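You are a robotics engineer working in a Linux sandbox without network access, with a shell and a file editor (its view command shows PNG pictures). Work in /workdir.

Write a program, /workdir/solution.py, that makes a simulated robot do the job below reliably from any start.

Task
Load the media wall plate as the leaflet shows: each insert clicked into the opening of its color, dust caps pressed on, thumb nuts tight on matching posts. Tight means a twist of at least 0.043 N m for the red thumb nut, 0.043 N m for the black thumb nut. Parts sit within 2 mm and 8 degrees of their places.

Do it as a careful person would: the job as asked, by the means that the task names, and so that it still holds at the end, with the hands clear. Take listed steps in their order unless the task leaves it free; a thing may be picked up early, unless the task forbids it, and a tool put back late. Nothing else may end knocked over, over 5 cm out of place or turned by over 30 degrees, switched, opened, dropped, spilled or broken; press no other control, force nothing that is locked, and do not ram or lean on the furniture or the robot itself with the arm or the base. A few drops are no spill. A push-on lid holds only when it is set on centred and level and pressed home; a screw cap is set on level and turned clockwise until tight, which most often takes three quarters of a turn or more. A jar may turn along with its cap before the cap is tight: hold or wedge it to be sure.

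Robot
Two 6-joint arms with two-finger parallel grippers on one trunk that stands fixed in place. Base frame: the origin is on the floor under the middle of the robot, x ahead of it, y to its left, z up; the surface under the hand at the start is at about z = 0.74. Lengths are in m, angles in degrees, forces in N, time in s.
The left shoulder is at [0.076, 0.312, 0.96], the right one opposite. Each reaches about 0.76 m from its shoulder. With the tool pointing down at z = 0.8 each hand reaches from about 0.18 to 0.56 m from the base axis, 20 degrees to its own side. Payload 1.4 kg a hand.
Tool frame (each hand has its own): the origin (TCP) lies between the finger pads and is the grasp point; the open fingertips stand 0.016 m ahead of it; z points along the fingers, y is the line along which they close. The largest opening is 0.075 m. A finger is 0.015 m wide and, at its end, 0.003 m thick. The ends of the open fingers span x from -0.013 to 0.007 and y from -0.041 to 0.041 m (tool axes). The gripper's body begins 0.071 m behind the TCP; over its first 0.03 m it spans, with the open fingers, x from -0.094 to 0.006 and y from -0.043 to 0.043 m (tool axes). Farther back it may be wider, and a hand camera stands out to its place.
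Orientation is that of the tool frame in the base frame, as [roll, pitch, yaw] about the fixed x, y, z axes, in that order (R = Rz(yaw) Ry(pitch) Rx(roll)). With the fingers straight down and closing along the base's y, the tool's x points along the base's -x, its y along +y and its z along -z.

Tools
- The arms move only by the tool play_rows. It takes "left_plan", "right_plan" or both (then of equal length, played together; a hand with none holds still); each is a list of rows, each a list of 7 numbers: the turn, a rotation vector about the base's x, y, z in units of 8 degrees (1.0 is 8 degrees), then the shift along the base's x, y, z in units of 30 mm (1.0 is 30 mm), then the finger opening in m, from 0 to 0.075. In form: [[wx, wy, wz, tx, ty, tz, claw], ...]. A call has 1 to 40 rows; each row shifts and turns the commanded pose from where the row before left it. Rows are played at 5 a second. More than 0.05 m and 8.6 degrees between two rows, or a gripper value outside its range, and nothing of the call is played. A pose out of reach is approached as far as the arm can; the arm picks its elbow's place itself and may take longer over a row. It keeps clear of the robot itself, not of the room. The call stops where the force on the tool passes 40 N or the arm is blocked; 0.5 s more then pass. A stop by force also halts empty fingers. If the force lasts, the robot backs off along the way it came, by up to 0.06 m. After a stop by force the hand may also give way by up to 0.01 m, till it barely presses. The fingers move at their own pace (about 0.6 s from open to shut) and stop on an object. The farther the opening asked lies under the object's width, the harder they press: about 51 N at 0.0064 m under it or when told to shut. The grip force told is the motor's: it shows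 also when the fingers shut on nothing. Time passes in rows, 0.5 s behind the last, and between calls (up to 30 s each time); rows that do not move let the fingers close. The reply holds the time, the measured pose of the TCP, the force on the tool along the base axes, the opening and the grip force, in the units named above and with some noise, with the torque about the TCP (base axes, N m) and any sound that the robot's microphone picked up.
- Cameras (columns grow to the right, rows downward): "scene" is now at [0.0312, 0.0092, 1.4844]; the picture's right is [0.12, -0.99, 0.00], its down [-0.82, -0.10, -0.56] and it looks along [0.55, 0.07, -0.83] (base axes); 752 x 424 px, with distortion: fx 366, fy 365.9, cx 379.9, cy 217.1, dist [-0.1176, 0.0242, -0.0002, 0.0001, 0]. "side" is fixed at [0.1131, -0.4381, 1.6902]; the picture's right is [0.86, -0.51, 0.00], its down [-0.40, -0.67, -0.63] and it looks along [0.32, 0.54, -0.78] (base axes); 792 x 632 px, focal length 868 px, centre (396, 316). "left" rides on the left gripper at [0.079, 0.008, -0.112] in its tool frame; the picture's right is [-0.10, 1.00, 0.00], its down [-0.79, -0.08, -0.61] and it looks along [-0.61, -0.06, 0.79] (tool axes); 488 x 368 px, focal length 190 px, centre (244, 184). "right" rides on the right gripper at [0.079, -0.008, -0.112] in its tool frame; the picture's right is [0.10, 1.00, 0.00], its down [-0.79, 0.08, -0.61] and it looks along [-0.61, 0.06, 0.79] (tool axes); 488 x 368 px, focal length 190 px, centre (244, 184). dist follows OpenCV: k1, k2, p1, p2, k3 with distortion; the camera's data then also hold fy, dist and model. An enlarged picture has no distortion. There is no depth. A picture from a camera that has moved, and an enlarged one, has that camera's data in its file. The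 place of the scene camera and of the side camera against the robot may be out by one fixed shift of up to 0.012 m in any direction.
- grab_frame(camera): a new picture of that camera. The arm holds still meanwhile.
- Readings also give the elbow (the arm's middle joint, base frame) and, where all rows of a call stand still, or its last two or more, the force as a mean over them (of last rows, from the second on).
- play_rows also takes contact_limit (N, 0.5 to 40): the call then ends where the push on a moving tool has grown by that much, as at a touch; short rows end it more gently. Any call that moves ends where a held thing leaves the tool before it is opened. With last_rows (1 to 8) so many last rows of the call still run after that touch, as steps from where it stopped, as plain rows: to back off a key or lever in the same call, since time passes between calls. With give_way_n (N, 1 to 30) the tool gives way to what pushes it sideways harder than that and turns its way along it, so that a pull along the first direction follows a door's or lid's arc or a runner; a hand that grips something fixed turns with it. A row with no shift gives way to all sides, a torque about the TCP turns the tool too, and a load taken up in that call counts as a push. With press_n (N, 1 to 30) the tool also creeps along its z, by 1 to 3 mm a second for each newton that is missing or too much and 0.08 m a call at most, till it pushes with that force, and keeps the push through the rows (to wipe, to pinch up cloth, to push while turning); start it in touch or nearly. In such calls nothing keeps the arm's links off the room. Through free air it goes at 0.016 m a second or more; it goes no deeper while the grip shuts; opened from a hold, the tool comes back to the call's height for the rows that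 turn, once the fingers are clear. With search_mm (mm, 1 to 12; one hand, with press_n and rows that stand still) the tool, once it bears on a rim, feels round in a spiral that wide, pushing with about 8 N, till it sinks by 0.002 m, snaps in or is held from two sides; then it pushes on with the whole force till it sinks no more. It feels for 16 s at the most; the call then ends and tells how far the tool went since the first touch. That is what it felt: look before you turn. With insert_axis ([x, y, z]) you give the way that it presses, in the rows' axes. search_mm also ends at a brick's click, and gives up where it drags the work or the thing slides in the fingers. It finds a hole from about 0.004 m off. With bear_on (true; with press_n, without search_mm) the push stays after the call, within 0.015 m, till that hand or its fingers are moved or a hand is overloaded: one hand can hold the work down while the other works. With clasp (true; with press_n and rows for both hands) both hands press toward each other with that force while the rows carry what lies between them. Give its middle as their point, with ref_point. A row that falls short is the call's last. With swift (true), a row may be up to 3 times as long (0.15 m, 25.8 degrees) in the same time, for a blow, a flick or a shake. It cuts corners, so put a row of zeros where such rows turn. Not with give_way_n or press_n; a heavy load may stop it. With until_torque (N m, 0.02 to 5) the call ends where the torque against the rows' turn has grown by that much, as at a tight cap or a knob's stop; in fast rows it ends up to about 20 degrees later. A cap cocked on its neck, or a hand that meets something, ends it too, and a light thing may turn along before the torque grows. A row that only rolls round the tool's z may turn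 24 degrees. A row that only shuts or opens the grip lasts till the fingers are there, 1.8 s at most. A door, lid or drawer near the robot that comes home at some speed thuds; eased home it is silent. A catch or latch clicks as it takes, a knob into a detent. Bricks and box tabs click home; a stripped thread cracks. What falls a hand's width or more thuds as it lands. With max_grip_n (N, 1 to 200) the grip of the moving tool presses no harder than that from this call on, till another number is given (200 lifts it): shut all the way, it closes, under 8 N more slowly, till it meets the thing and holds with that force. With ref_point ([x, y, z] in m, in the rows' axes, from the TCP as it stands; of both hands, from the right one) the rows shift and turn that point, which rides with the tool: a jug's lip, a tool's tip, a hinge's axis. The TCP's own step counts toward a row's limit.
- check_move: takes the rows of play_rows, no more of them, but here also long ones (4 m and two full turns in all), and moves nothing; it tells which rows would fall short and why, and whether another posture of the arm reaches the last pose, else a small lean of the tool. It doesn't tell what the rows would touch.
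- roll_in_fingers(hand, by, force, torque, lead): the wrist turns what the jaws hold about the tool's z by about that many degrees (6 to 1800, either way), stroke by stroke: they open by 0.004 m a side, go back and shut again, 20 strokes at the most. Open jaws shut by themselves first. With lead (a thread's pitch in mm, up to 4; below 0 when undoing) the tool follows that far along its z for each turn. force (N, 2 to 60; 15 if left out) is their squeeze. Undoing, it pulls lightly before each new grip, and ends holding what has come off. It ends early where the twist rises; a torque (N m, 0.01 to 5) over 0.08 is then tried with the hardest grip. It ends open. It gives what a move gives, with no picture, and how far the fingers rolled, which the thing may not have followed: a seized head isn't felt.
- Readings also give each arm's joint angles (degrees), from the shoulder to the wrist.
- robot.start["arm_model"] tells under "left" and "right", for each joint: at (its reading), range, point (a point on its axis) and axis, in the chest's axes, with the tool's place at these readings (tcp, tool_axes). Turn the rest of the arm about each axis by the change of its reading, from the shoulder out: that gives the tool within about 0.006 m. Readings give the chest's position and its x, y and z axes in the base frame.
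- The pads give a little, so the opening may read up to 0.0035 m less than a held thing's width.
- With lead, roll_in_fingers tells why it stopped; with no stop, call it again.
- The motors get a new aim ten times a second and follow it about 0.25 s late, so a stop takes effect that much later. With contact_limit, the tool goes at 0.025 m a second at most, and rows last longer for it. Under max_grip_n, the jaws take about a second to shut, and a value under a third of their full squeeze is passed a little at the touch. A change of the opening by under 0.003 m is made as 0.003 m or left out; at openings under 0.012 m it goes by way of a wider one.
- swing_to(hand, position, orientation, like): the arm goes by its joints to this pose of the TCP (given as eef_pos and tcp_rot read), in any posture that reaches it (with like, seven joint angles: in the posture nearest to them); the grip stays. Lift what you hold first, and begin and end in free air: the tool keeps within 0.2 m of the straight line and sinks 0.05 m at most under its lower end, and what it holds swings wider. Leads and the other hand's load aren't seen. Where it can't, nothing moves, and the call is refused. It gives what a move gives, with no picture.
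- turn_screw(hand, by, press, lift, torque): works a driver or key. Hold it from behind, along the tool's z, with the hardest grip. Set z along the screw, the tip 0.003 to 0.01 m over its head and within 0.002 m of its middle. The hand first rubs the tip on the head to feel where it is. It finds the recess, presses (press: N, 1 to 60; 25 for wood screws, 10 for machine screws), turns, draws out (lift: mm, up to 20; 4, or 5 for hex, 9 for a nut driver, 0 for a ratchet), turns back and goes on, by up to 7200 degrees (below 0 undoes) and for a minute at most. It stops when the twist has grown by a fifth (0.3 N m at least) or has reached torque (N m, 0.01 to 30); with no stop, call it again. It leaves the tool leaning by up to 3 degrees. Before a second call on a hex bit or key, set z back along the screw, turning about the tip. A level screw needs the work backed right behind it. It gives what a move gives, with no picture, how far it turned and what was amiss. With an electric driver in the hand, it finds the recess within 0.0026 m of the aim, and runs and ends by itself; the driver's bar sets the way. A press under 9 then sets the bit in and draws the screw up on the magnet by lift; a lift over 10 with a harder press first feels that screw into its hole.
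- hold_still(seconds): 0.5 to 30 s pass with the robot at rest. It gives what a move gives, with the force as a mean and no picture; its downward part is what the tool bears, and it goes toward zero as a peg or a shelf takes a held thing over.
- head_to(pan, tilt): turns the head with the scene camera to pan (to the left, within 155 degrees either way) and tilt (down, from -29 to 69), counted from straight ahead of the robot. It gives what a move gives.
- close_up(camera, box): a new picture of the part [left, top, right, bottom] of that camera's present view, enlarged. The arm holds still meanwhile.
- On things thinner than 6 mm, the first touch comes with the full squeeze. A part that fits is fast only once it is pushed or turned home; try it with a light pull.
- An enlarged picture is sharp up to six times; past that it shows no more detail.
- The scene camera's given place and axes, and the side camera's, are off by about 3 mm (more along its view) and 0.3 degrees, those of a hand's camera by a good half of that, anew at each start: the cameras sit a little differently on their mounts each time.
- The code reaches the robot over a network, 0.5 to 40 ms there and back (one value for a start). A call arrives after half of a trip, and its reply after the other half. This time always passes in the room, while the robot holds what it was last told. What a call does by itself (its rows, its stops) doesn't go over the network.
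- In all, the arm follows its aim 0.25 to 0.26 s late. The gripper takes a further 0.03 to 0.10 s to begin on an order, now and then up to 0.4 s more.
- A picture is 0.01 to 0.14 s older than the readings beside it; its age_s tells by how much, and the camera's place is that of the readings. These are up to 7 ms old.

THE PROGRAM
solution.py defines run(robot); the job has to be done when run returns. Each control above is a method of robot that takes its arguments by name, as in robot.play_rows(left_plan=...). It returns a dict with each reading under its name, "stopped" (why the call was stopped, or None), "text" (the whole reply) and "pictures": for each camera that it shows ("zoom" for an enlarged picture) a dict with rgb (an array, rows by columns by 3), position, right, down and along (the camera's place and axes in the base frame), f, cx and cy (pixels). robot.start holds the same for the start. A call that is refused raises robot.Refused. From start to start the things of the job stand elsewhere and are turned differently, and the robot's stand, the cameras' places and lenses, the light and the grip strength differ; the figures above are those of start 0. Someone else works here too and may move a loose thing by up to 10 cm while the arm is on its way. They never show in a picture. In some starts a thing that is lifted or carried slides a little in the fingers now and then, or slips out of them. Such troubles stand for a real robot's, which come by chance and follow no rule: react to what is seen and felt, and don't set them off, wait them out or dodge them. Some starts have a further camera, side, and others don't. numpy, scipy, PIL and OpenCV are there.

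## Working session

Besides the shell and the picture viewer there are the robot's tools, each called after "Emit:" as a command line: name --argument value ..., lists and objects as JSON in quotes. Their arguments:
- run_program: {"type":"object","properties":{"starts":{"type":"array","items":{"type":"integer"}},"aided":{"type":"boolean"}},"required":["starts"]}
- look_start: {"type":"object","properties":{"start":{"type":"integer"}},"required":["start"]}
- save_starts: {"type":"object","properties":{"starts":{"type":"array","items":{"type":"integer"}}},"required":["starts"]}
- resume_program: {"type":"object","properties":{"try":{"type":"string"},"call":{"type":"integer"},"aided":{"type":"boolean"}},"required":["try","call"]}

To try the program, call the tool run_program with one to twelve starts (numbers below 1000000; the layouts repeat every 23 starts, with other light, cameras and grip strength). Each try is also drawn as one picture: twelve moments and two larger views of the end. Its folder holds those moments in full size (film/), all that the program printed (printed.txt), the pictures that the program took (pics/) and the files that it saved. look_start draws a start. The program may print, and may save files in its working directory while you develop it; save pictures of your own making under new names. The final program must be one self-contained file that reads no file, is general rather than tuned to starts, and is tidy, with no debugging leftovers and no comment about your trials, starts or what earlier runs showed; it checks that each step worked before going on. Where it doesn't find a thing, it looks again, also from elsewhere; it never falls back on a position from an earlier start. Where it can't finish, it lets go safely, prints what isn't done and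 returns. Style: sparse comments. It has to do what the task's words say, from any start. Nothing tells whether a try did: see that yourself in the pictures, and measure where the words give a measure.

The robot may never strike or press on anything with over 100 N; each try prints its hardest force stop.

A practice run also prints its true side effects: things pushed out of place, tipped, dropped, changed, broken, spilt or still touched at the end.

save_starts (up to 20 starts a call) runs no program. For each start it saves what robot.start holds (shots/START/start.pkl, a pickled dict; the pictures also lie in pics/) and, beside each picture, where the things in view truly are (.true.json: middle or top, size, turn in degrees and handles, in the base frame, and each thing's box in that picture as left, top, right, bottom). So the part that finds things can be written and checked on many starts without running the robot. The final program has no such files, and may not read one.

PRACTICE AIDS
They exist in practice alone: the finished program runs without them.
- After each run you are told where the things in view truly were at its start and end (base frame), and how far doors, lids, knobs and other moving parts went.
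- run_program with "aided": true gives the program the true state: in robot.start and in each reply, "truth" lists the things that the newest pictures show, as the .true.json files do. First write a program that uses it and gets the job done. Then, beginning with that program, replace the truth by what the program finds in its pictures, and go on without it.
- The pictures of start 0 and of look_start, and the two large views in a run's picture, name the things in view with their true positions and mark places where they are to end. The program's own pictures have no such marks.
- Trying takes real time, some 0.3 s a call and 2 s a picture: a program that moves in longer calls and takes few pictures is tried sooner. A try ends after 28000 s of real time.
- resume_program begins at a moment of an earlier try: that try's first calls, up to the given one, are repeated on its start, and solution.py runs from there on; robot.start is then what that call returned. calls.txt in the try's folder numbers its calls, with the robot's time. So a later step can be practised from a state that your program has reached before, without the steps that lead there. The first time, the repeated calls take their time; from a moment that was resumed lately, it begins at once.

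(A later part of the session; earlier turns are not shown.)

```bash
cd /workdir && cat src/a_kin.py src/b_shapes.py src/c_things.py
```

```text
import collections
import functools
import itertools

import cv2
import numpy as np
from scipy.optimize import least_squares
from scipy.spatial.transform import Rotation

HANDS = ('left', 'right')
X, Y, Z = np.eye(3)


def unit(v):
    v = np.asarray(v, float)
    return v / max(np.linalg.norm(v), 1e-12)


def rot(axis, degrees):
    return cv2.Rodrigues(unit(axis) * np.radians(degrees))[0]


def rotvec(R):
    return Rotation.from_matrix(R).as_rotvec()


def angle(R):
    return np.degrees(np.arccos(np.clip((np.trace(R[:3, :3]) - 1) / 2, -1, 1)))


def between(a, b):
    return np.degrees(np.arccos(np.clip(unit(a) @ unit(b), -1, 1)))


def pose(R=None, p=(0, 0, 0)):
    T = np.eye(4)
    if R is not None:
        T[:3, :3] = R
    T[:3, 3] = p
    return T


def inv(T):
    return pose(T[:3, :3].T, -T[:3, :3].T @ T[:3, 3])


def apply(T, points):
    return np.asarray(points, float) @ T[:3, :3].T + T[:3, 3]


def shifted(T, d):
    return pose(T[:3, :3], T[:3, 3] + d)


def raised(T, height):
    return T + (pose(None, height * Z) - np.eye(4))


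def twist(v):
    return pose(cv2.Rodrigues(np.array(v[:3], float))[0], v[3:6])


def blend(A, B, s):
    turn = cv2.Rodrigues(s * rotvec(B[:3, :3] @ A[:3, :3].T))[0]
    return pose(turn @ A[:3, :3], (1 - s) * A[:3, 3] + s * B[:3, 3])


DOWN = np.diag([-1.0, 1.0, -1.0])
UPPER, FORE, FORE_BEND = 0.264, np.hypot(0.245, 0.06), np.arctan2(0.06, 0.245)
WRIST, HAND, HAND_OFF = 0.074, 0.1663, 0.044
LOW = np.array([-148, -88, 2, -88, 2, -118.0])
HIGH = np.array([173, 118, 175, 88, 178, 118.0])


def side_of(hand):
    return 1.0 if hand == 'left' else -1.0


def solve_arm(hand, T):
    """Joint angles for a stack of tool poses, and the room left in reach (m) and joint range (degrees)."""
    T = np.asarray(T, float)
    s = side_of(hand)
    R = T[..., :3, :3]
    w = T[..., :3, 3] - R @ np.array([HAND_OFF, 0, HAND]) - np.array([0.06, 0.3 * s, 0.96])
    az = np.arctan2(w[..., 1], w[..., 0])
    c, n = np.cos(az)[..., None], np.sin(az)[..., None]
    M = np.stack([c * R[..., 0, :] + n * R[..., 1, :], c * R[..., 1, :] - n * R[..., 0, :], R[..., 2, :]], -2) @ DOWN
    pitch = np.arctan2(M[..., 0, 2], M[..., 2, 2])
    sway = -np.arcsin(np.clip(M[..., 1, 2], -1, 1))
    roll = np.arctan2(M[..., 1, 0], M[..., 1, 1])
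    r = np.hypot(w[..., 0], w[..., 1]) - 0.02 + WRIST * np.sin(pitch)
    h = w[..., 2] + WRIST * np.cos(pitch)
    d = np.maximum(np.hypot(r, h), 1e-6)
    bend = np.arccos(np.clip((d * d - UPPER ** 2 - FORE ** 2) / (2 * UPPER * FORE), -1, 1))
    q1 = np.arctan2(r, h) - np.arctan2(FORE * np.sin(bend), UPPER + FORE * np.cos(bend))
    q2 = bend + FORE_BEND
    q = np.degrees(np.stack([-s * az, q1, q2, pitch + np.pi - q1 - q2, np.pi / 2 + s * sway, s * roll], -1))
    return q, UPPER + FORE - d, np.minimum(q - LOW, HIGH - q).min(-1)


def arm_frames(hand, q):
    """Shoulder, elbow, wrist and hand-root points and the tool pose for six joint angles."""
    s = side_of(hand)
    A = rot(Z, -s * q[0])
    shoulder = np.array([0.06, 0.3 * s, 0.96]) + A @ [0.02, 0, 0]
    elbow = shoulder + A @ rot(Y, q[1]) @ [0, 0, UPPER]
    wrist = elbow + A @ rot(Y, q[1] + q[2] - 90) @ [0.245, 0, 0.06]
    B = A @ rot(Y, q[1] + q[2] + q[3] - 180)
    root = wrist - B @ [0, 0, WRIST]
    R = B @ rot(X, s * (q[4] - 90)) @ rot(Z, s * q[5]) @ DOWN
    return np.array([shoulder, elbow, wrist, root]), pose(R, root + R @ [HAND_OFF, 0, HAND])


# ---------------------------------------------------------------- shapes


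class Solid:
    """A convex body between two matching outlines."""

    def __init__(self, low, high, paint=None, round_=False, edges=True):
        low, high = np.asarray(low, float), np.asarray(high, float)
        n = len(low)
        self.points, self.paint = np.vstack([low, high]), paint
        self.middle = self.points.mean(0)
        self.radius = np.linalg.norm(self.points - self.middle, axis=1).max()
        self.faces = [[i, (i + 1) % n, n + (i + 1) % n, n + i] for i in range(n)] + [list(range(n)), list(range(n, 2 * n))]
        normals = []
        for face in self.faces:
            p = self.points[face]
            normal = unit(np.cross(p - p.mean(0), np.roll(p, -1, 0) - p.mean(0)).sum(0))
            normals.append(normal if normal @ (p.mean(0) - self.middle) > 0 else -normal)
        self.normals = np.array(normals)
        self.levels = (self.points @ self.normals.T).max(0)
        self.edges = []
        for i in range(n if edges else 0):
            j = (i + 1) % n
            self.edges += [(low[i], high[i], normals[i - 1], normals[i], round_),
                           (low[i], low[j], normals[i], normals[n], edges == 'outline'),
                           (high[i], high[j], normals[i], normals[n + 1], edges == 'outline')]

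    def pierced(self, points, ways, first, last):
        """Where lines through the points enter and leave the body, within these bounds."""
        rate = ways @ self.normals.T
        t = (self.levels - points @ self.normals.T) / np.where(np.abs(rate) < 1e-12, 1e-12, rate)
        return np.where(rate < 0, t, first).max(-1), np.where(rate >= 0, t, last).min(-1)

    def hides(self, points, eye):
        enter, leave = self.pierced(points, eye - points, 0, 1)
        return (leave - enter) * np.linalg.norm(eye - points, axis=1) > 3e-4

    def distance(self, points):
        return (points @ self.normals.T - self.levels).max(-1)


def rectangle(w, d, z, x=0.0, y=0.0):
    return np.array([[x + i * w / 2, y + j * d / 2, z] for i, j in ((-1, -1), (1, -1), (1, 1), (-1, 1))]) / 1000


def circle(d, z, x=0.0, y=0.0, n=20):
    a = np.arange(n) * 2 * np.pi / n
    return np.c_[x + d / 2 * np.cos(a), y + d / 2 * np.sin(a), np.full(n, z)] / 1000


def box(w, d, z0, z1, paint=None, x=0.0, y=0.0, **k):
    return Solid(rectangle(w, d, z0, x, y), rectangle(w, d, z1, x, y), paint, **k)


def rod(d, z0, z1, paint=None, top=None, **k):
    return Solid(circle(d, z0), circle(top or d, z1), paint, round_=True, **k)


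class Model:
    """Solids and drawn outlines, sampled along their edges and over their faces."""

    def __init__(self, solids, outlines=(), step=0.001, spots=None):
        self.solids, self.outlines, self.step = solids, [outline for outline, _ in outlines], step
        self.points = np.vstack([s.points for s in solids])
        self.low, self.high = self.points.min(0), self.points.max(0)
        self.middle = (self.low + self.high) / 2
        self.radius = np.linalg.norm(self.points - self.middle, axis=1).max()
        edges = [e for s in solids for e in s.edges]
        for outline, normal in outlines:
            edges += [(a, b, normal, normal, False) for a, b in zip(outline, np.roll(outline, -1, 0))]
        rows = []
        for a, b, na, nb, smooth in edges:
            n = max(1, int(np.linalg.norm(b - a) / step))
            rows += [[*(a + (b - a) * (i + 0.5) / n), *unit(b - a), *na, *nb, smooth] for i in range(n)]
        rows = np.array(rows).reshape(-1, 13)
        rows = rows[self.distance(rows[:, :3]) > -5e-5]
        self.at, self.way, self.na, self.nb = (rows[:, i:i + 3] for i in (0, 3, 6, 9))
        self.smooth = rows[:, 12] > 0
        self.spacing = spots or 2 * step
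        self.spot, self.spot_normal, self.spot_paint = self.cover(self.spacing)

    def cover(self, step):
        rng, points, normals, paints = np.random.default_rng(0), [], [], []
        for s in self.solids:
            for face, normal in zip(s.faces, s.normals):
                p = s.points[face]
                area = np.linalg.norm(np.cross(p - p[0], np.roll(p, -1, 0) - p[0]).sum(0)) / 2
                for _ in range(int(area / step ** 2 + rng.random())):
                    i, u, v = rng.integers(len(p)), rng.random(), np.sqrt(rng.random())
                    q = p.mean(0) + 0.9 * v * (u * p[i] + (1 - u) * p[i - 1] - p.mean(0))
                    points.append(q), normals.append(normal), paints.append(s.paint or '')
        points, normals = np.array(points).reshape(-1, 3), np.array(normals).reshape(-1, 3)
        free = self.distance(points + 2e-4 * normals) > 0
        return points[free], normals[free], np.array(paints)[free]

    def distance(self, points):
        return np.min([s.distance(points) for s in self.solids], axis=0)

    def hides(self, points, eye):
        hidden = np.zeros(len(points), bool)
        for s in self.solids:
            hidden |= s.hides(points, eye)
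        return hidden

    def edges_seen(self, eye):
        ray = eye - self.at
        ray /= np.linalg.norm(ray, axis=1)[:, None]
        a, b = (self.na * ray).sum(1), (self.nb * ray).sum(1)
        outline = (a > 0) != (b > 0)
        i = np.flatnonzero(outline | (~self.smooth & (np.minimum(a, b) > 0.12)))
        return i[~self.hides(self.at[i] + 5e-5 * (self.na[i] + self.nb[i]), eye)]

    def spots_seen(self, eye):
        ray = eye - self.spot
        facing = (self.spot_normal * ray).sum(1) / np.linalg.norm(ray, axis=1)
        i = np.flatnonzero(facing > 0.15)
        i = i[~self.hides(self.spot[i] + 1e-4 * self.spot_normal[i], eye)]
        return i, facing[i]


class Group:
    """Several placed models, fitted as one."""

    def __init__(self, members, origin):
        self.members = [(model, inv(origin) @ T) for model, T in members]
        self.at = np.vstack([apply(T, model.at) for model, T in self.members])
        self.way = np.vstack([model.way @ T[:3, :3].T for model, T in self.members])

    def edges_seen(self, eye):
        seen, first = [], 0
        for model, T in self.members:
            i = first + model.edges_seen(apply(inv(T), eye))
            seen.append(i[in_sight(self.at[i], eye, [m for m in self.members if m[1] is not T])])
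            first += len(model.at)
        return np.concatenate(seen)


def in_sight(points, eye, others):
    free = np.ones(len(points), bool)
    if len(points):
        middle = points.mean(0)
        reach, line = np.linalg.norm(points - middle, axis=1).max(), unit(eye - middle)
        for model, T in others:
            d = apply(T, model.middle) - middle
            if np.linalg.norm(d - max(d @ line, 0) * line) < reach + model.radius:
                free &= ~model.hides(apply(inv(T), points + 4e-4 * line), apply(inv(T), eye))
    return free


def clearance(points, others, most=0.03):
    """Distance of each point from the nearest of the placed models."""
    flat = points.reshape(-1, 3)
    gap = np.full(len(flat), most)
    for model, T in others:
        local = apply(inv(T), flat)
        near = ((local > model.low - most) & (local < model.high + most)).all(1)
        if near.any():
            gap[near] = np.minimum(gap[near], model.distance(local[near]))
    return gap.reshape(points.shape[:-1])


class Wire:
    """Lines that are always in view."""

    def __init__(self, lines, samples=14):
        steps = (np.arange(samples)[:, None] + 0.5) / samples
        pairs = [(a, b) for line in lines for a, b in zip(line, line[1:])]
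        self.at = np.vstack([a + (b - a) * (0.15 + 0.7 * steps) for a, b in pairs])
        self.way = np.repeat([unit(b - a) for a, b in pairs], samples, axis=0)

    def edges_seen(self, eye):
        return np.arange(len(self.at))


# ---------------------------------------------------------------- the things of the job

TABLE, BOARD_TOP, RACK_TOP, PLATE_TOP = 0.74, 0.752, 0.776, 0.78
OPENINGS = {'blue': (-46, 21), 'white': (0, 21), 'red': (46, 21), 'orange': (-46, -21), 'grey': (0, -21), 'black': (46, -21)}


def holder_model():
    holes = [(rectangle(15.1, 16.7, 0, x, y), Z) for x, y in OPENINGS.values()]
    labels = [(rectangle(22.1, 9.1, 0, x, np.sign(y) * 38.6), Z) for x, y in OPENINGS.values()]
    rails = [box(189.4, 28.6, -30.7, -5, y=y) for y in (-54.9, 54.9)]
    return Model([box(161.8, 114.2, -5, 0), *rails, box(210, 159, -37.5, -30.7)], holes + labels, 0.003, 0.01)


def board_model():
    pockets = [(rectangle(15.9, 17.5, 24, x, 33), Z) for x in (-50, 0, 50)]
    return Model([box(160, 120, -12, 0), box(150, 40, 0, 24, y=33)], pockets, 0.003, 0.01)


def leaflet_model():
    lean = rot(X, 59)
    card = Solid(rectangle(420, 300, -3, y=150) @ lean.T, rectangle(420, 300, 0, y=150) @ lean.T)
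    frames = [rectangle(400, 132, 0, 0, 207), rectangle(90, 68, 0, 150, 65)]
    return Model([card], [(frame @ lean.T, lean[:, 2]) for frame in frames], 0.006, 0.05)


def insert_model(paint, height, extras=(), outlines=()):
    nose = [box(14.6, 16.2, -7.5, 0, paint), Solid(rectangle(11.8, 13.4, -9), rectangle(14.6, 16.2, -7.5), paint)]
    return Model([box(16.6, 20.6, 0, height, paint), box(8.5, 21.6, 0.3, 9.2, paint), *nose, *extras], outlines)


def jack_model(paint):
    return insert_model(paint, 14, [box(3.5, 18, 14, 22, 'white', x=x) for x in (-5, 5)])


def coupler_model():
    return insert_model('grey', 24, [box(5.4, 14.8, 24, 24.3, 'hole', edges=False)], [(rectangle(5.4, 14.8, 24.3), Z)])


def post_model(paint):
    return insert_model(paint, 14, [rod(10.6, -20, -9, 'brass'), rod(8.5, -21, -20, 'brass', 10.6),
                                    rod(5.9, 14, 24.8, 'brass'), rod(5.9, 24.8, 26, 'brass', 4.2)])


def coax_model():
    return insert_model('white', 13, [rod(9.4, -18, -9, 'brass'), rod(7.6, -19, -18, 'brass', 9.4),
                                      rod(9.4, 13, 24, 'brass'), rod(9.4, 24, 25, 'brass', 7.6)])


def cap_model():
    walls = [box(2.1, 23.2, 0, 8, 'white', x=x) for x in (-8.15, 8.15)] + [box(14.2, 2, 0, 8, 'white', y=y) for y in (-10.6, 10.6)]
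    return Model([box(18.4, 23.2, 8, 11.5, 'white'), *walls])


def nut_model(paint):
    body = [rod(13.4, 0, 1, paint, 15.1), rod(15.1, 1, 14.6, paint), rod(15.8, 2.5, 13.4, paint, edges='outline')]
    dome = [rod(15.1, 14.6, 15.5, paint, 11, edges='outline'), rod(11, 15.5, 16, paint, 4, edges='outline')]
    return Model([*body, *dome, rod(6.7, -0.3, 0, 'hole', edges=False)], [(circle(6.7, -0.3), -Z)], spots=0.0013)


def finger_outline(gap):
    tips = [[(4.5, s * (gap / 2 + t), 16.6) for t in (0.6, 2)] for s in (-1, 1)]
    backs = [[(7.6, s * (gap / 2 + t), z) for t, z in ((1.45, 12.6), (6.4, -15.3), (13.95, -33.4))] for s in (-1, 1)]
    return Wire([np.array(line) / 1000 for line in tips + backs])


# Sections of a finger: z, least x, most x and thickness in the tool frame (mm).
FINGER = np.array([(16.5, 1, 5.5, 2), (9, -8, 7, 3), (-15, -28, 7, 6.4), (-42, -58, 7, 17), (-52, -93, 7, 21), (-62, -94, 7, 25)])
HOUSING = [box(101, 88, -88, -62, x=-43.5, edges=False), box(60, 60, -200, -88, x=-44, edges=False),
           box(90, 24, -128, -108, x=30, edges=False), box(26, 40, -134, -106, x=86, edges=False)]
EYE, PAD = np.array([0.079, 0, -0.112]), np.array([0.002, 0, 0.012])
TRUNK = Model([box(360, 940, 740, 860, edges=False), box(260, 400, 860, 1500, edges=False)], spots=1)


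@functools.lru_cache(None)
def hand_model(gap):
    """The gripper without its camera, for an opening in whole millimetres."""
    solids = []
    for s in (-1, 1):
        rings = [np.array([[a, gap / 2, z], [b, gap / 2, z], [b, gap / 2 + t, z], [a, gap / 2 + t, z]]) * [1e-3, s * 1e-3, 1e-3]
                 for z, a, b, t in FINGER]
        solids += [Solid(u, v, edges=False) for u, v in zip(rings, rings[1:])]
    return Model(solids + HOUSING[:2], spots=1)


@functools.lru_cache(None)
def hand_points(shut, wide, fine=True):
    """Points over the room that the gripper takes between two openings (mm), and the margin that each needs."""
    points = []
    for z in (16.5, 13, 9, 4, -2, -8, -15, -24, -33, -42, -52, -62) if fine else FINGER[:, 0]:
        a, b, t = (np.interp(-z, -FINGER[:, 0], FINGER[:, i]) for i in (1, 2, 3))
        xs = np.linspace(a, b, 2 + fine * int((b - a) / (7 - 0.12 * z)))
        ys = np.linspace(wide / 2 + t, shut / 2, 3 if fine else 1)
        points += [(x / 1000, s * y / 1000, z / 1000) for x in xs for y in ys for s in (-1, 1)]
    for solid in HOUSING:
        points += itertools.product(*np.linspace(solid.points.min(0), solid.points.max(0), 3 if fine else 2).T)
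    points = np.array(points)
    return points, 0.0005 + 0.032 * np.linalg.norm((points - [0.003, 0, 0.016]) * [1, 0, 1], axis=1)
```

```bash
cd /workdir && cat src/d_vision.py src/e_arm.py
```

```text
# ---------------------------------------------------------------- vision

# Hue and its spread (degrees), then the ranges of saturation and brightness of faces that look sideways and up.
PAINTS = {
    'red': (4, 10, (0.45, 1, 0.14, 2), (0.45, 1, 0.4, 2)),
    'orange': (22, 5, (0.62, 1, 0.25, 2), (0.5, 1, 0.4, 2)),
    'blue': (222, 12, (0.28, 1, 0.15, 0.55), (0.4, 1, 0.3, 0.72)),
    'brass': (40, 12, (0.45, 1, 0.15, 2), (0.3, 1, 0.3, 2)),
    'white': (0, 360, (0, 0.2, 0.24, 2), (0, 0.06, 0.74, 2)),
    'grey': (0, 360, (0, 0.2, 0.2, 0.45), (0, 0.09, 0.42, 0.73)),
    'black': (0, 360, (0, 0.4, 0, 0.16), (0, 0.06, 0.17, 0.43)),
    'hole': (0, 360, (0, 1, 0, 0.12), (0, 1, 0, 0.2)),
}


def within(value, low, high, soft):
    return np.exp(-(np.maximum(np.maximum(low - value, value - high), 0) / soft) ** 2)


def likeness(rgb, paint, lit=True):
    """How well white-balanced colours pass for this paint, from 0 to 1."""
    hue, spread, *ranges = PAINTS[paint]
    h, s, v = cv2.split(cv2.cvtColor(rgb.astype(np.float32), cv2.COLOR_RGB2HSV))
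    doubt = 0.008 / (v + 0.02)
    return (within(np.abs((h - hue + 180) % 360 - 180), 0, spread / 2, spread / 2 + 40 * doubt / (s + 0.05))
            * within(s, *ranges[int(lit)][:2], 0.035 + 0.1 * s + doubt) * within(v, *ranges[int(lit)][2:], 0.03 + 0.07 * v))


def camera_of(picture):
    u, _, v = np.linalg.svd(np.c_[picture['right'], picture['down'], picture['along']])
    return pose(u @ v, picture['position'])


class View:
    """A picture without distortion, with the camera's pose in the frame in which things are fitted."""

    def __init__(self, picture, camera, white=(255, 255, 255), shaded=False):
        self.rgb, self.camera, self.white, self.shaded = picture['rgb'], camera, np.float32(white), shaded
        self.f, self.centre = picture['f'], np.array([picture['cx'], picture['cy']]) - 0.5
        self.size = np.array(self.rgb.shape[1::-1])
        soft = cv2.GaussianBlur(np.sqrt(self.rgb.astype(np.float32) + 4), (0, 0), 1.0)
        grey = soft.mean(2, keepdims=True)
        soft = grey + 1.6 * (soft - grey)
        self.gx, self.gy = (cv2.Sobel(soft, cv2.CV_32F, i, 1 - i, ksize=3) / 8 for i in (1, 0))
        self.grain = float(np.median(np.sqrt((self.gx ** 2 + self.gy ** 2).mean(2))))
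        self.maps = {}

    @property
    def eye(self):
        return self.camera[:3, 3]

    def project(self, points):
        p = apply(inv(self.camera), points)
        return self.centre + self.f * p[..., :2] / np.maximum(p[..., 2:], 1e-3)

    def ray(self, uv):
        d = (np.asarray(uv, float) - self.centre) / self.f
        return np.concatenate([d, np.ones_like(d[..., :1])], -1) @ self.camera[:3, :3].T

    def on_level(self, uv, z):
        d = self.ray(uv)
        return self.eye + d * (z - self.eye[2]) / np.minimum(d[..., 2:], -1e-3)

    def scale(self, point):
        """Pixels to the metre at this point."""
        return self.f / max(apply(inv(self.camera), point)[2], 0.02)

    def inside(self, uv, border=3):
        return ((uv > border) & (uv < self.size - 1 - border)).all(-1)

    def grid(self, shrink):
        return np.stack(np.meshgrid(*(np.arange(0, n, shrink) for n in self.size)), -1)

    def crop(self, point, width, scale):
        """The part of the picture about a point, with so many pixels to the metre at most."""
        half, uv = width / 2 * self.scale(point), np.clip(self.project(point), 8, self.size - 8)
        low, high = np.maximum(uv - half, 0).astype(int), np.minimum(uv + half, self.size).astype(int)
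        k = min(1.0, scale / self.scale(point))
        rgb = cv2.resize(self.rgb[low[1]:high[1], low[0]:high[0]], None, fx=k, fy=k, interpolation=cv2.INTER_AREA)
        cx, cy = (self.centre + 0.5 - low) * k
        return View({'rgb': rgb, 'f': self.f * k, 'cx': cx, 'cy': cy}, self.camera, self.white, self.shaded)

    def colour(self, points):
        u, v = np.clip(np.round(self.project(points)), 0, self.size - 1).astype(int).T
        return np.median(self.rgb[v, u], axis=0)

    def painted(self, paint, lit=True):
        if (paint, lit) not in self.maps:
            rgb = self.rgb / self.white
            rgb = cv2.GaussianBlur(np.where(self.rgb > 248, rgb.max(2, keepdims=True), rgb), (0, 0), 1.0)
            self.maps[paint, lit] = np.max([likeness(gain * rgb, paint, lit) for gain in (1, 1.5, 2.2, 3.2)[:1 + self.shaded * (2 + lit)]], axis=0)
        return self.maps[paint, lit]

    def corners(self, mask, blur):
        """How much sharp edges of several directions gather about each pixel."""
        square = (self.gx ** 2 + self.gy ** 2).mean(2)
        weight = mask * square / (square ** 2 + 0.4 ** 4)
        xx, xy, yy = (cv2.GaussianBlur(np.float32(weight * (a * b).mean(2)), (0, 0), blur)
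                      for a, b in ((self.gx, self.gx), (self.gx, self.gy), (self.gy, self.gy)))
        return np.sqrt(np.maximum((xx + yy) / 2 - np.hypot((xx - yy) / 2, xy), 0))

    def covered(self, outlines, grow=1):
        """Mask of the pixels within these outlines."""
        mask = np.zeros(self.rgb.shape[:2], np.uint8)
        for points in outlines:
            if apply(inv(self.camera), points)[:, 2].min() > 0.02:
                cv2.fillConvexPoly(mask, cv2.convexHull(np.round(self.project(points)).astype(np.int32)), 1)
        return cv2.dilate(mask, np.ones((2 * grow + 1,) * 2, np.uint8)) > 0

    def traced(self, placed):
        """Mask of the pixels on the edges of these models."""
        mask = np.zeros(self.rgb.shape[:2], np.uint8)
        for model, T in placed:
            _, uv, normal = self.outline(model, T)
            along = normal[:, ::-1] * [1, -1] * 0.6 * model.step * self.scale(T[:3, 3])
            cv2.polylines(mask, np.round(np.stack([uv - along, uv + along], 1)).astype(np.int32), False, 1, 2)
        return mask > 0

    def outline(self, model, T, others=(), crop=True):
        """The model's edge samples in view: their numbers, pixels and normals."""
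        i = model.edges_seen(apply(inv(T), self.eye))
        points = apply(T, model.at[i])
        uv = self.project(points)
        way = self.project(points + 1e-4 * model.way[i] @ T[:3, :3].T) - uv
        length = np.linalg.norm(way, axis=1)
        depth = apply(inv(self.camera), points)[:, 2]
        keep = (depth > 0.02) & (length * depth > 0.15e-4 * self.f) & in_sight(points, self.eye, others)
        if crop:
            keep &= self.inside(uv)
        return i[keep], uv[keep], way[keep, ::-1] * [1, -1] / length[keep, None]

    def surface(self, model, T, others=()):
        """The model's face samples in view: their pixels, paints, whether they face up, and their areas (mm²)."""
        i, facing = model.spots_seen(apply(inv(T), self.eye))
        points = apply(T, model.spot[i])
        keep = in_sight(points, self.eye, others)
        i, area = i[keep], facing[keep] * (1000 * model.spacing) ** 2
        return self.project(points[keep]), model.spot_paint[i], model.spot_normal[i] @ T[2, :3] > 0.75, area

    def contrast(self, uv, normal, offsets):
        """How much the picture looks like an edge at these offsets across each sample, from 0 to 1, and the slope."""
        along = normal[:, ::-1] * [1, -1]
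        gx = gy = 0
        for t in (-2, 0, 2):
            at = ((uv + t * along)[:, None] + offsets[None, :, None] * normal[:, None]).astype(np.float32)
            gx = gx + cv2.remap(self.gx, at, None, cv2.INTER_LINEAR) / 3
            gy = gy + cv2.remap(self.gy, at, None, cv2.INTER_LINEAR) / 3
        n = normal[:, None, None]
        across = ((gx * n[..., 0] + gy * n[..., 1]) ** 2).mean(2)
        aside = ((gx * n[..., 1] - gy * n[..., 0]) ** 2).mean(2)
        clean = np.maximum(across - 3 * aside, 0)
        return clean / (clean + (0.07 + 1.5 * self.grain) ** 2 + 3 * aside), np.sqrt(across)

    def crests(self, uv, normal, reach):
        offsets = np.arange(-reach - 1, reach + 2.0)
        worth, slope = self.contrast(uv, normal, offsets)
        a, b, c = slope[:, :-2], slope[:, 1:-1], slope[:, 2:]
        near = cv2.dilate(slope, np.ones((1, 7), np.uint8))[:, 1:-1]
        worth = np.where((b >= a) & (b > c), worth[:, 1:-1] * np.minimum(1, 2.5 * b / (near + 1e-6)) ** 2, 0)
        return offsets[1:-1] + 0.5 * (a - c) / np.minimum(a - 2 * b + c, -1e-6) * (worth > 0), worth

    def matches(self, model, T, others=(), slack=1.0, taken=None):
        """For each edge sample in view, how well the picture bears it out."""
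        i, uv, normal = self.outline(model, T, others)
        if len(i) < 8:
            return np.zeros(0)
        place, worth = self.crests(uv, normal, int(2 * slack + 1))
        found = (worth * np.exp(-0.5 * (place / slack) ** 2)).max(1)
        return found if taken is None else np.where(taken[tuple(np.round(uv[:, ::-1]).astype(int).T)], np.minimum(found, 0.25), found)

    def agreement(self, model, T, others=(), slack=1.0):
        found = self.matches(model, T, others, slack)
        return float(found.sum() / max(len(found), 25))

    def evidence(self, model, T, others, taken):
        """The weight of the edges and colours that speak for this pose, less those against it."""
        uv, paint, lit, area = self.surface(model, T, others)
        total, inside = 0.0, self.inside(uv, 0)
        u, v = np.round(uv[inside]).astype(int).T
        for key in set(zip(paint, lit)):
            mine = ((paint == key[0]) & (lit == key[1]))[inside]
            total += area[inside][mine] @ self.vote(key, taken)[v[mine], u[mine]]
        return total + (self.matches(model, T, others, max(1.0, self.scale(T[:3, 3]) / 3500), taken) - 0.25).sum()

    def vote(self, key, taken):
        like = self.painted(*key)
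        return np.where(taken, np.minimum(like - 0.7, 0), like - 0.6) * (0.4 if key[1] else 0.25)

    def pulls(self, model, T, others, width):
        """For each edge sample, how a turn and a shift of the model move it, and the edges found across it."""
        i, uv, normal = self.outline(model, T, others)
        if len(i) < 12:
            return None
        M = inv(self.camera) @ T
        p = apply(M, model.at[i])
        pull = np.c_[normal, -(normal * p[:, :2]).sum(1) / p[:, 2]] * (self.f / p[:, 2:]) @ M[:3, :3]
        return np.c_[np.cross(model.at[i], pull), pull], *self.crests(uv, normal, width)

    def coarse(self, shrink):
        """Maps of the edges that run in each of eight directions."""
        if shrink not in self.maps:
            layers = []
            for a in np.arange(8) * np.pi / 8:
                across = ((self.gx * np.cos(a) + self.gy * np.sin(a)) ** 2).mean(2)
                aside = ((self.gx * np.sin(a) - self.gy * np.cos(a)) ** 2).mean(2)
                clean = np.maximum(across - 4 * aside, 0).astype(np.float32)
                edge = np.sqrt(clean / (clean + np.float32(0.15 + 2 * self.grain) ** 2))
                edge = cv2.dilate(cv2.blur(edge, (3, 3)), np.ones((shrink | 1,) * 2, np.uint8))
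                layers.append(cv2.GaussianBlur(edge, (0, 0), 0.6 * shrink)[::shrink, ::shrink])
            self.maps[shrink] = np.array(layers) - 0.6 * np.mean(layers, axis=0)
        return self.maps[shrink]

    def edge_terms(self, model, T, others=(), most=140):
        """A template of the model's edges: layer, pixel and weight of each term."""
        _, uv, normal = self.outline(model, T, others, crop=False)
        seen = np.flatnonzero(self.inside(uv, -20))
        pick = seen[np.linspace(0, len(seen) - 1, min(most, len(seen))).astype(int)]
        bins = np.round(np.arctan2(normal[pick, 1], normal[pick, 0]) * 8 / np.pi).astype(int) % 8
        return bins, uv[pick], np.full(len(pick), len(seen) / max(len(pick), 1))

    def swung(self, T, point, shift):
        """The pose turned about the camera so that the point moves by this shift in the picture."""
        a, b = unit(point - self.eye), unit(self.ray(self.project(point) + shift))
        return pose(rot(np.cross(a, b), between(a, b)), self.eye) @ pose(None, -self.eye) @ T


class Slider:
    """Finds the shift at which a template gathers the most from a stack of maps."""

    def __init__(self, layers, shrink, reach, drag=0.0):
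        self.shrink, self.r = shrink, int(np.ceil(reach / shrink))
        square = np.linspace(-1, 1, 2 * self.r + 1) ** 2
        self.worth = 1 - drag * (square + square[:, None])
        padded = np.pad(np.float32(layers), ((0, 0), *[(2 * self.r + 1,) * 2] * 2))
        self.windows = np.lib.stride_tricks.sliding_window_view(padded, (2 * self.r + 1,) * 2, (1, 2))

    def best(self, layer, uv, weight):
        u, v = np.clip(np.round(uv / self.shrink).astype(int) + self.r + 1, 0, np.array(self.windows.shape[2:0:-1]) - 1).T
        total = np.tensordot(np.float32(weight), self.windows[layer, v, u], 1) * self.worth
        row, column = np.unravel_index(total.argmax(), total.shape)
        return float(total.max()), (np.array([column, row]) - self.r) * self.shrink


def spread_of(turn, shift):
    return np.diag(np.r_[np.radians(np.ones(3) * turn), np.ones(3) * shift / 1000] ** 2)


def fit(views, model, T, spread, others=(), reach=8, about=None):
    """Pull the model onto the edges. spread is the covariance of its turn and shift from the expected pose."""
    about = T if about is None else about
    axes = np.kron(np.eye(2), about[:3, :3])
    prior = axes.T @ np.linalg.inv(spread) @ axes
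    for width in [w for w in (24, 16, 10, 6, 4) if w <= reach] + [3, 2]:
        found = [p for p in (view.pulls(model, T, others, width) for view in views) if p]
        off, step = inv(about) @ T, np.zeros(6)
        off = np.r_[rotvec(off[:3, :3]), off[:3, 3]]
        for sigma in np.maximum(np.array([0.6, 0.45, 0.35, 0.3]) * width, 0.7):
            A, b = prior.copy(), -prior @ off
            for J, place, worth in found:
                w = worth * np.exp(-0.5 * ((place - (J @ step)[:, None]) / sigma) ** 2)
                total = w.sum(1)
                weight = total / (total + 0.25) / max(sigma, 1.0) ** 2 * min(1.0, 40 / len(J))
                A += J.T @ (J * weight[:, None])
                b += J.T @ (weight * (w * place).sum(1) / (total + 1e-9))
            step = np.linalg.solve(A, b)
        T = T @ twist(step)
    return T


def locate(view, model, T, reach, spread, others=(), turns=(0,), scales=(1,)):
    """Find a thing whose picture is out by up to reach pixels. Gives how well it agrees, and its pose."""
    middle, slider, found = T[:3, 3], Slider(view.coarse(4), 4, reach, 0.1), []
    for turn, scale in itertools.product(turns, scales):
        H = pose(rot(middle - view.eye, turn) @ T[:3, :3], view.eye + (middle - view.eye) * scale)
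        terms = view.edge_terms(model, H, others)
        total, shift = slider.best(*terms)
        found.append((total / max(terms[2].sum(), 1), view.swung(H, H[:3, 3], shift)))
    fits = []
    for _, H in sorted(found, key=lambda f: -f[0])[:3]:
        for width in (16, 4):
            H = fit([view], model, H, spread, others, width)
        fits.append((view.agreement(model, H, others), H))
    return max(fits, key=lambda f: f[0])


def zoom(robot, name, lens, camera, point, width):
    """An enlarged picture that is about this wide at the point."""
    p = apply(inv(camera), point)
    size = np.array(lens['rgb'].shape[1::-1], float)
    x = p[:2] / max(p[2], 0.02)
    if lens.get('dist') is not None:
        x = x * (1 + lens['dist'][0] * (x @ x) + lens['dist'][1] * (x @ x) ** 2)
    half = size / 2 * np.clip(width * lens['f'] / max(p[2], 0.02) / size[0], 1 / 6, 1)
    middle = np.clip(np.array([lens['cx'], lens['cy']]) + lens['f'] * x, half, size - half)
    area = [int(round(v)) for v in (*(middle - half), *(middle + half))]
    return robot.close_up(camera=name, box=area)['pictures']['zoom']


# ---------------------------------------------------------------- arms

STIFFNESS = np.array([80, 80, 80, 10, 10, 10.0])
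OPEN = 0.075


class Trouble(Exception):
    """A step did not go as planned."""


def gap_of(A, B):
    """Turn (degrees) and shift (mm) from A to B, in A's axes."""
    D = inv(A) @ B
    return np.r_[np.degrees(rotvec(D[:3, :3])), 1000 * D[:3, 3]]


class Arm:
    """One arm, driven in joint angles so that friction and softness can be allowed for."""

    def __init__(self, robot, hand):
        self.robot, self.hand, self.side = robot, hand, side_of(hand)
        self.read(robot.hold_still(seconds=0.5))
        self.aim, self.claw, self.in_step, self.parked = self.q, OPEN, False, False
        self.lens, self.white = robot.grab_frame(camera=hand)['pictures'][hand], (255, 255, 255)
        self.mount = self.rated_mount = inv(self.read_pose) @ camera_of(self.lens)
        self.offsets, self.base = np.zeros(6), np.zeros(3)
        self.lag = np.array([[0.4, 1.4, 1, 1, 1, 0.7], [-0.4, -1.4, -1, -1, -1, -0.7]])
        self.part = self.held = None

    def read(self, reply):
        h, self.reply = self.hand, reply
        R = Rotation.from_euler('xyz', reply[h + '_tcp_rot'], degrees=True).as_matrix()
        self.read_pose = pose(R, reply[h + '_eef_pos'])
        self.q = solve_arm(h, self.read_pose)[0]
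        self.gap, self.torque = reply[h + '_finger_gap'], np.array(reply[h + '_torque'])
        self.force = np.array(reply.get(h + '_mean force', reply[h + '_ft_force']))  #dbg

    def tool(self, q=None):
        return shifted(arm_frames(self.hand, (self.q if q is None else q) + self.offsets)[1], self.base)

    def body(self):
        return [(hand_model(round(1000 * self.gap)), self.tool())]

    def solve(self, T):
        T = np.array(T)
        T[..., :3, 3] -= self.base
        q, reach, _ = solve_arm(self.hand, T)
        q = q - self.offsets
        return q, reach, np.minimum(q - LOW, HIGH - q).min(-1)

    def joints(self, T):
        return np.clip(self.solve(T)[0], LOW + [0, 0, 18, 0, 0, 0], HIGH)

    def jacobian(self, q, point):
        """Shift of a point that rides with the tool, and the tool's turn, for each radian of each joint."""
        T = self.tool(q)
        moved = [self.tool(q + d) @ inv(T) for d in np.eye(6) * 0.01]
        return np.array([np.r_[apply(D, point) - point, rotvec(D[:3, :3])] for D in moved]).T / np.radians(0.01)

    def arc(self, point):
        """The way along which the shoulder alone raises a point, for each metre of height."""
        way = self.jacobian(self.q, point)[:3, 1]
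        return way / way[2]

    def look(self, point, width):
        camera = self.tool() @ self.mount
        return View(zoom(self.robot, self.hand, self.lens, camera, point, width), camera, self.white, shaded=True)

    def swing(self, q):
        """Go by the robot's own joint move, after which the motors' aims are known exactly."""
        T = arm_frames(self.hand, q)[1]
        turn = Rotation.from_matrix(T[:3, :3]).as_euler('xyz', degrees=True)
        self.robot.swing_to(hand=self.hand, position=T[:3, 3].tolist(), orientation=turn.tolist(), like=np.insert(q, 2, 0).tolist())
        self.aim, self.in_step = q, True
        self.play([q] * 2)

    def play(self, aims, **options):
        """Send the motors through these joint angles."""
        path, pace = [self.aim], 3 if options.get('swift') else 1
        for q in aims:
            A, B, last = arm_frames(self.hand, path[-1])[1], arm_frames(self.hand, q)[1], path[-1]
            n = 1 + int(max(np.linalg.norm(B[:3, 3] - A[:3, 3]) / 0.04, angle(B @ inv(A)) / 7, np.abs(q - last).max() / 9) / pace)
            path += [last + (q - last) * (i + 1) / n for i in range(n)]
        poses = [arm_frames(self.hand, q)[1] for q in path]
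        rows = [[*(np.degrees(rotvec(B[:3, :3] @ A[:3, :3].T)) / 8).tolist(), *((B[:3, 3] - A[:3, 3]) / 0.03).tolist(), float(self.claw)]
                for A, B in zip(poses, poses[1:])]
        for i in range(0, len(rows), 40):
            self.read(self.robot.play_rows(**{self.hand + '_plan': rows[i:i + 40]}, **options))
            if extra(self.reply): say('      >', *extra(self.reply))  #dbg
            if self.reply['stopped']:
                self.aim, self.in_step = self.q, False
                raise Trouble(self.reply['stopped'])
        self.aim = path[-1]

    def follow(self, path, still=1, learn=True):
        """Bring the joints along this path; each motor's aim leads by what its friction takes."""
        before, last, lead, aims = self.q, self.q, np.clip(self.aim - self.q, self.lag[1], self.lag[0]), []
        for q in path:
            moving = np.abs(q - last) > 0.04
            lead = np.where(moving, np.where(q > last, self.lag[0], self.lag[1]), lead)
            last = np.where(moving, q, last)
            aims.append(q + lead)
        self.play(aims + aims[-1:] * still)
        for way in range(2 * learn):
            moved = (lead == self.lag[way]) & (np.abs(self.q - before) > 0.6)
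            self.lag[way] += 0.5 * moved * np.clip(self.aim - self.q - self.lag[way], -0.6, 0.6)

    def line(self, T, step=0.012, **options):
        A = self.tool()
        n = 1 + int(max(np.linalg.norm(T[:3, 3] - A[:3, 3]) / step, angle(T @ inv(A)) / 5))
        self.follow(self.joints([blend(A, T, (i + 1) / n) for i in range(n)]), **options)

    def settle(self, T, point, within=0.0005, up=0.0015, turn=1.5, rounds=4):
        """Bring a point that rides with the tool to its place, taking up small errors in the wrist.

        An error in height is counted along the arc on which the shoulder would lower the point."""
        local, push = apply(inv(T), point), np.zeros(6)
        weigh = np.diag(1 / np.r_[within, within, up, np.full(3, np.radians(turn))])
        weigh[:2, 2] = -self.arc(point)[:2] / within
        for _ in range(rounds):
            now = self.tool()
            error = weigh @ np.r_[point - apply(now, local), rotvec(T[:3, :3] @ now[:3, :3].T)]
            if np.abs(error).max() < 1:
                return
            J = weigh @ self.jacobian(self.q, apply(now, local)) * np.radians(1)
            choices = []
            for free in itertools.product((0, 1), repeat=6):
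                step = np.linalg.solve((J * free).T @ (J * free) + 0.03 * np.eye(6), (J * free).T @ error)
                scatter = (J * free * [0.15, 0.25, 0.25, 0.15, 0.15, 0.15]) ** 2
                choices.append((((error - J @ step) ** 2).sum() + 0.5 * scatter.sum() + 0.03 * step @ step, step))
            step, before = min(choices, key=lambda c: c[0])[1], self.q
            self.follow([self.q + step + np.where(push * step > 0, push, 0)] * 2, still=0, learn=False)
            stuck = (np.abs(step) > 0.04) & (np.abs(self.q - before) < np.minimum(0.08, 0.4 * np.abs(step)))
            push = stuck * (np.where(push * step > 0, push, 0) + 0.15 * np.sign(step))

    def sink(self, depth, point):
        """Lower a point by the shoulder alone, so that the other joints stay where they were set."""
        step = np.degrees(-depth / self.jacobian(self.q, point)[2, 1]) * np.eye(6)[1]
        self.follow([self.q + step * (i + 1) / 3 for i in range(3)], learn=False)

    def load(self, q, point, force):
        """How far the motors' aims must lead for the tool to bear down on a point with this force."""
        return np.degrees(-force * self.jacobian(q, point)[2] / STIFFNESS)

    def grip(self, opening, force=None):
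        self.claw = float(np.clip(opening, 0, OPEN))
        self.play([self.aim], **({'max_grip_n': force} if force else {}))

    def find_fingers(self):
        """Correct the camera's place on the gripper by where it sees the open fingers."""
        tool, wire = self.tool(), finger_outline(1000 * OPEN)
        view = self.look(tool[:3, 3], 0.135)
        fits = [locate(view, wire, tool @ pose(None, self.mount[:3, 2] * d), 16, spread_of(0.2, 2)) for d in (-0.003, 0, 0.003)]
        score, T = max(fits, key=lambda f: f[0])
        say('fingers', self.hand, round(score, 2), gap_of(tool, T))  #dbg
        if score > 0.3:
            self.mount = self.rated_mount = shifted(self.mount, -apply(inv(tool), T[:3, 3]))

    def calibrate(self, sightings):
        """Fit the joints' offsets to pairs of joint readings and true poses of the hand's camera."""
        def mount(x):
            return self.rated_mount @ twist(np.r_[np.radians(x[9:12]), x[12:] / 1000])

        def misfit(x):
            gaps = [gap_of(shifted(arm_frames(self.hand, q + x[:6])[1], x[6:9] / 1000) @ mount(x), C) for q, C in sightings]
            return np.r_[np.ravel(np.array(gaps) * [4, 4, 4, 1, 1, 1]), x / np.repeat([2, 2, 5, 0.15, 0.3], 3)]

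        x = least_squares(misfit, np.zeros(15), loss='soft_l1', f_scale=2).x
        self.offsets, self.base, self.mount = x[:6], x[6:9] / 1000, mount(x)
        self.residual = np.abs(misfit(x)[:-15].reshape(-1, 6)).max(0) / [4, 4, 4, 1, 1, 1]  #dbg
```

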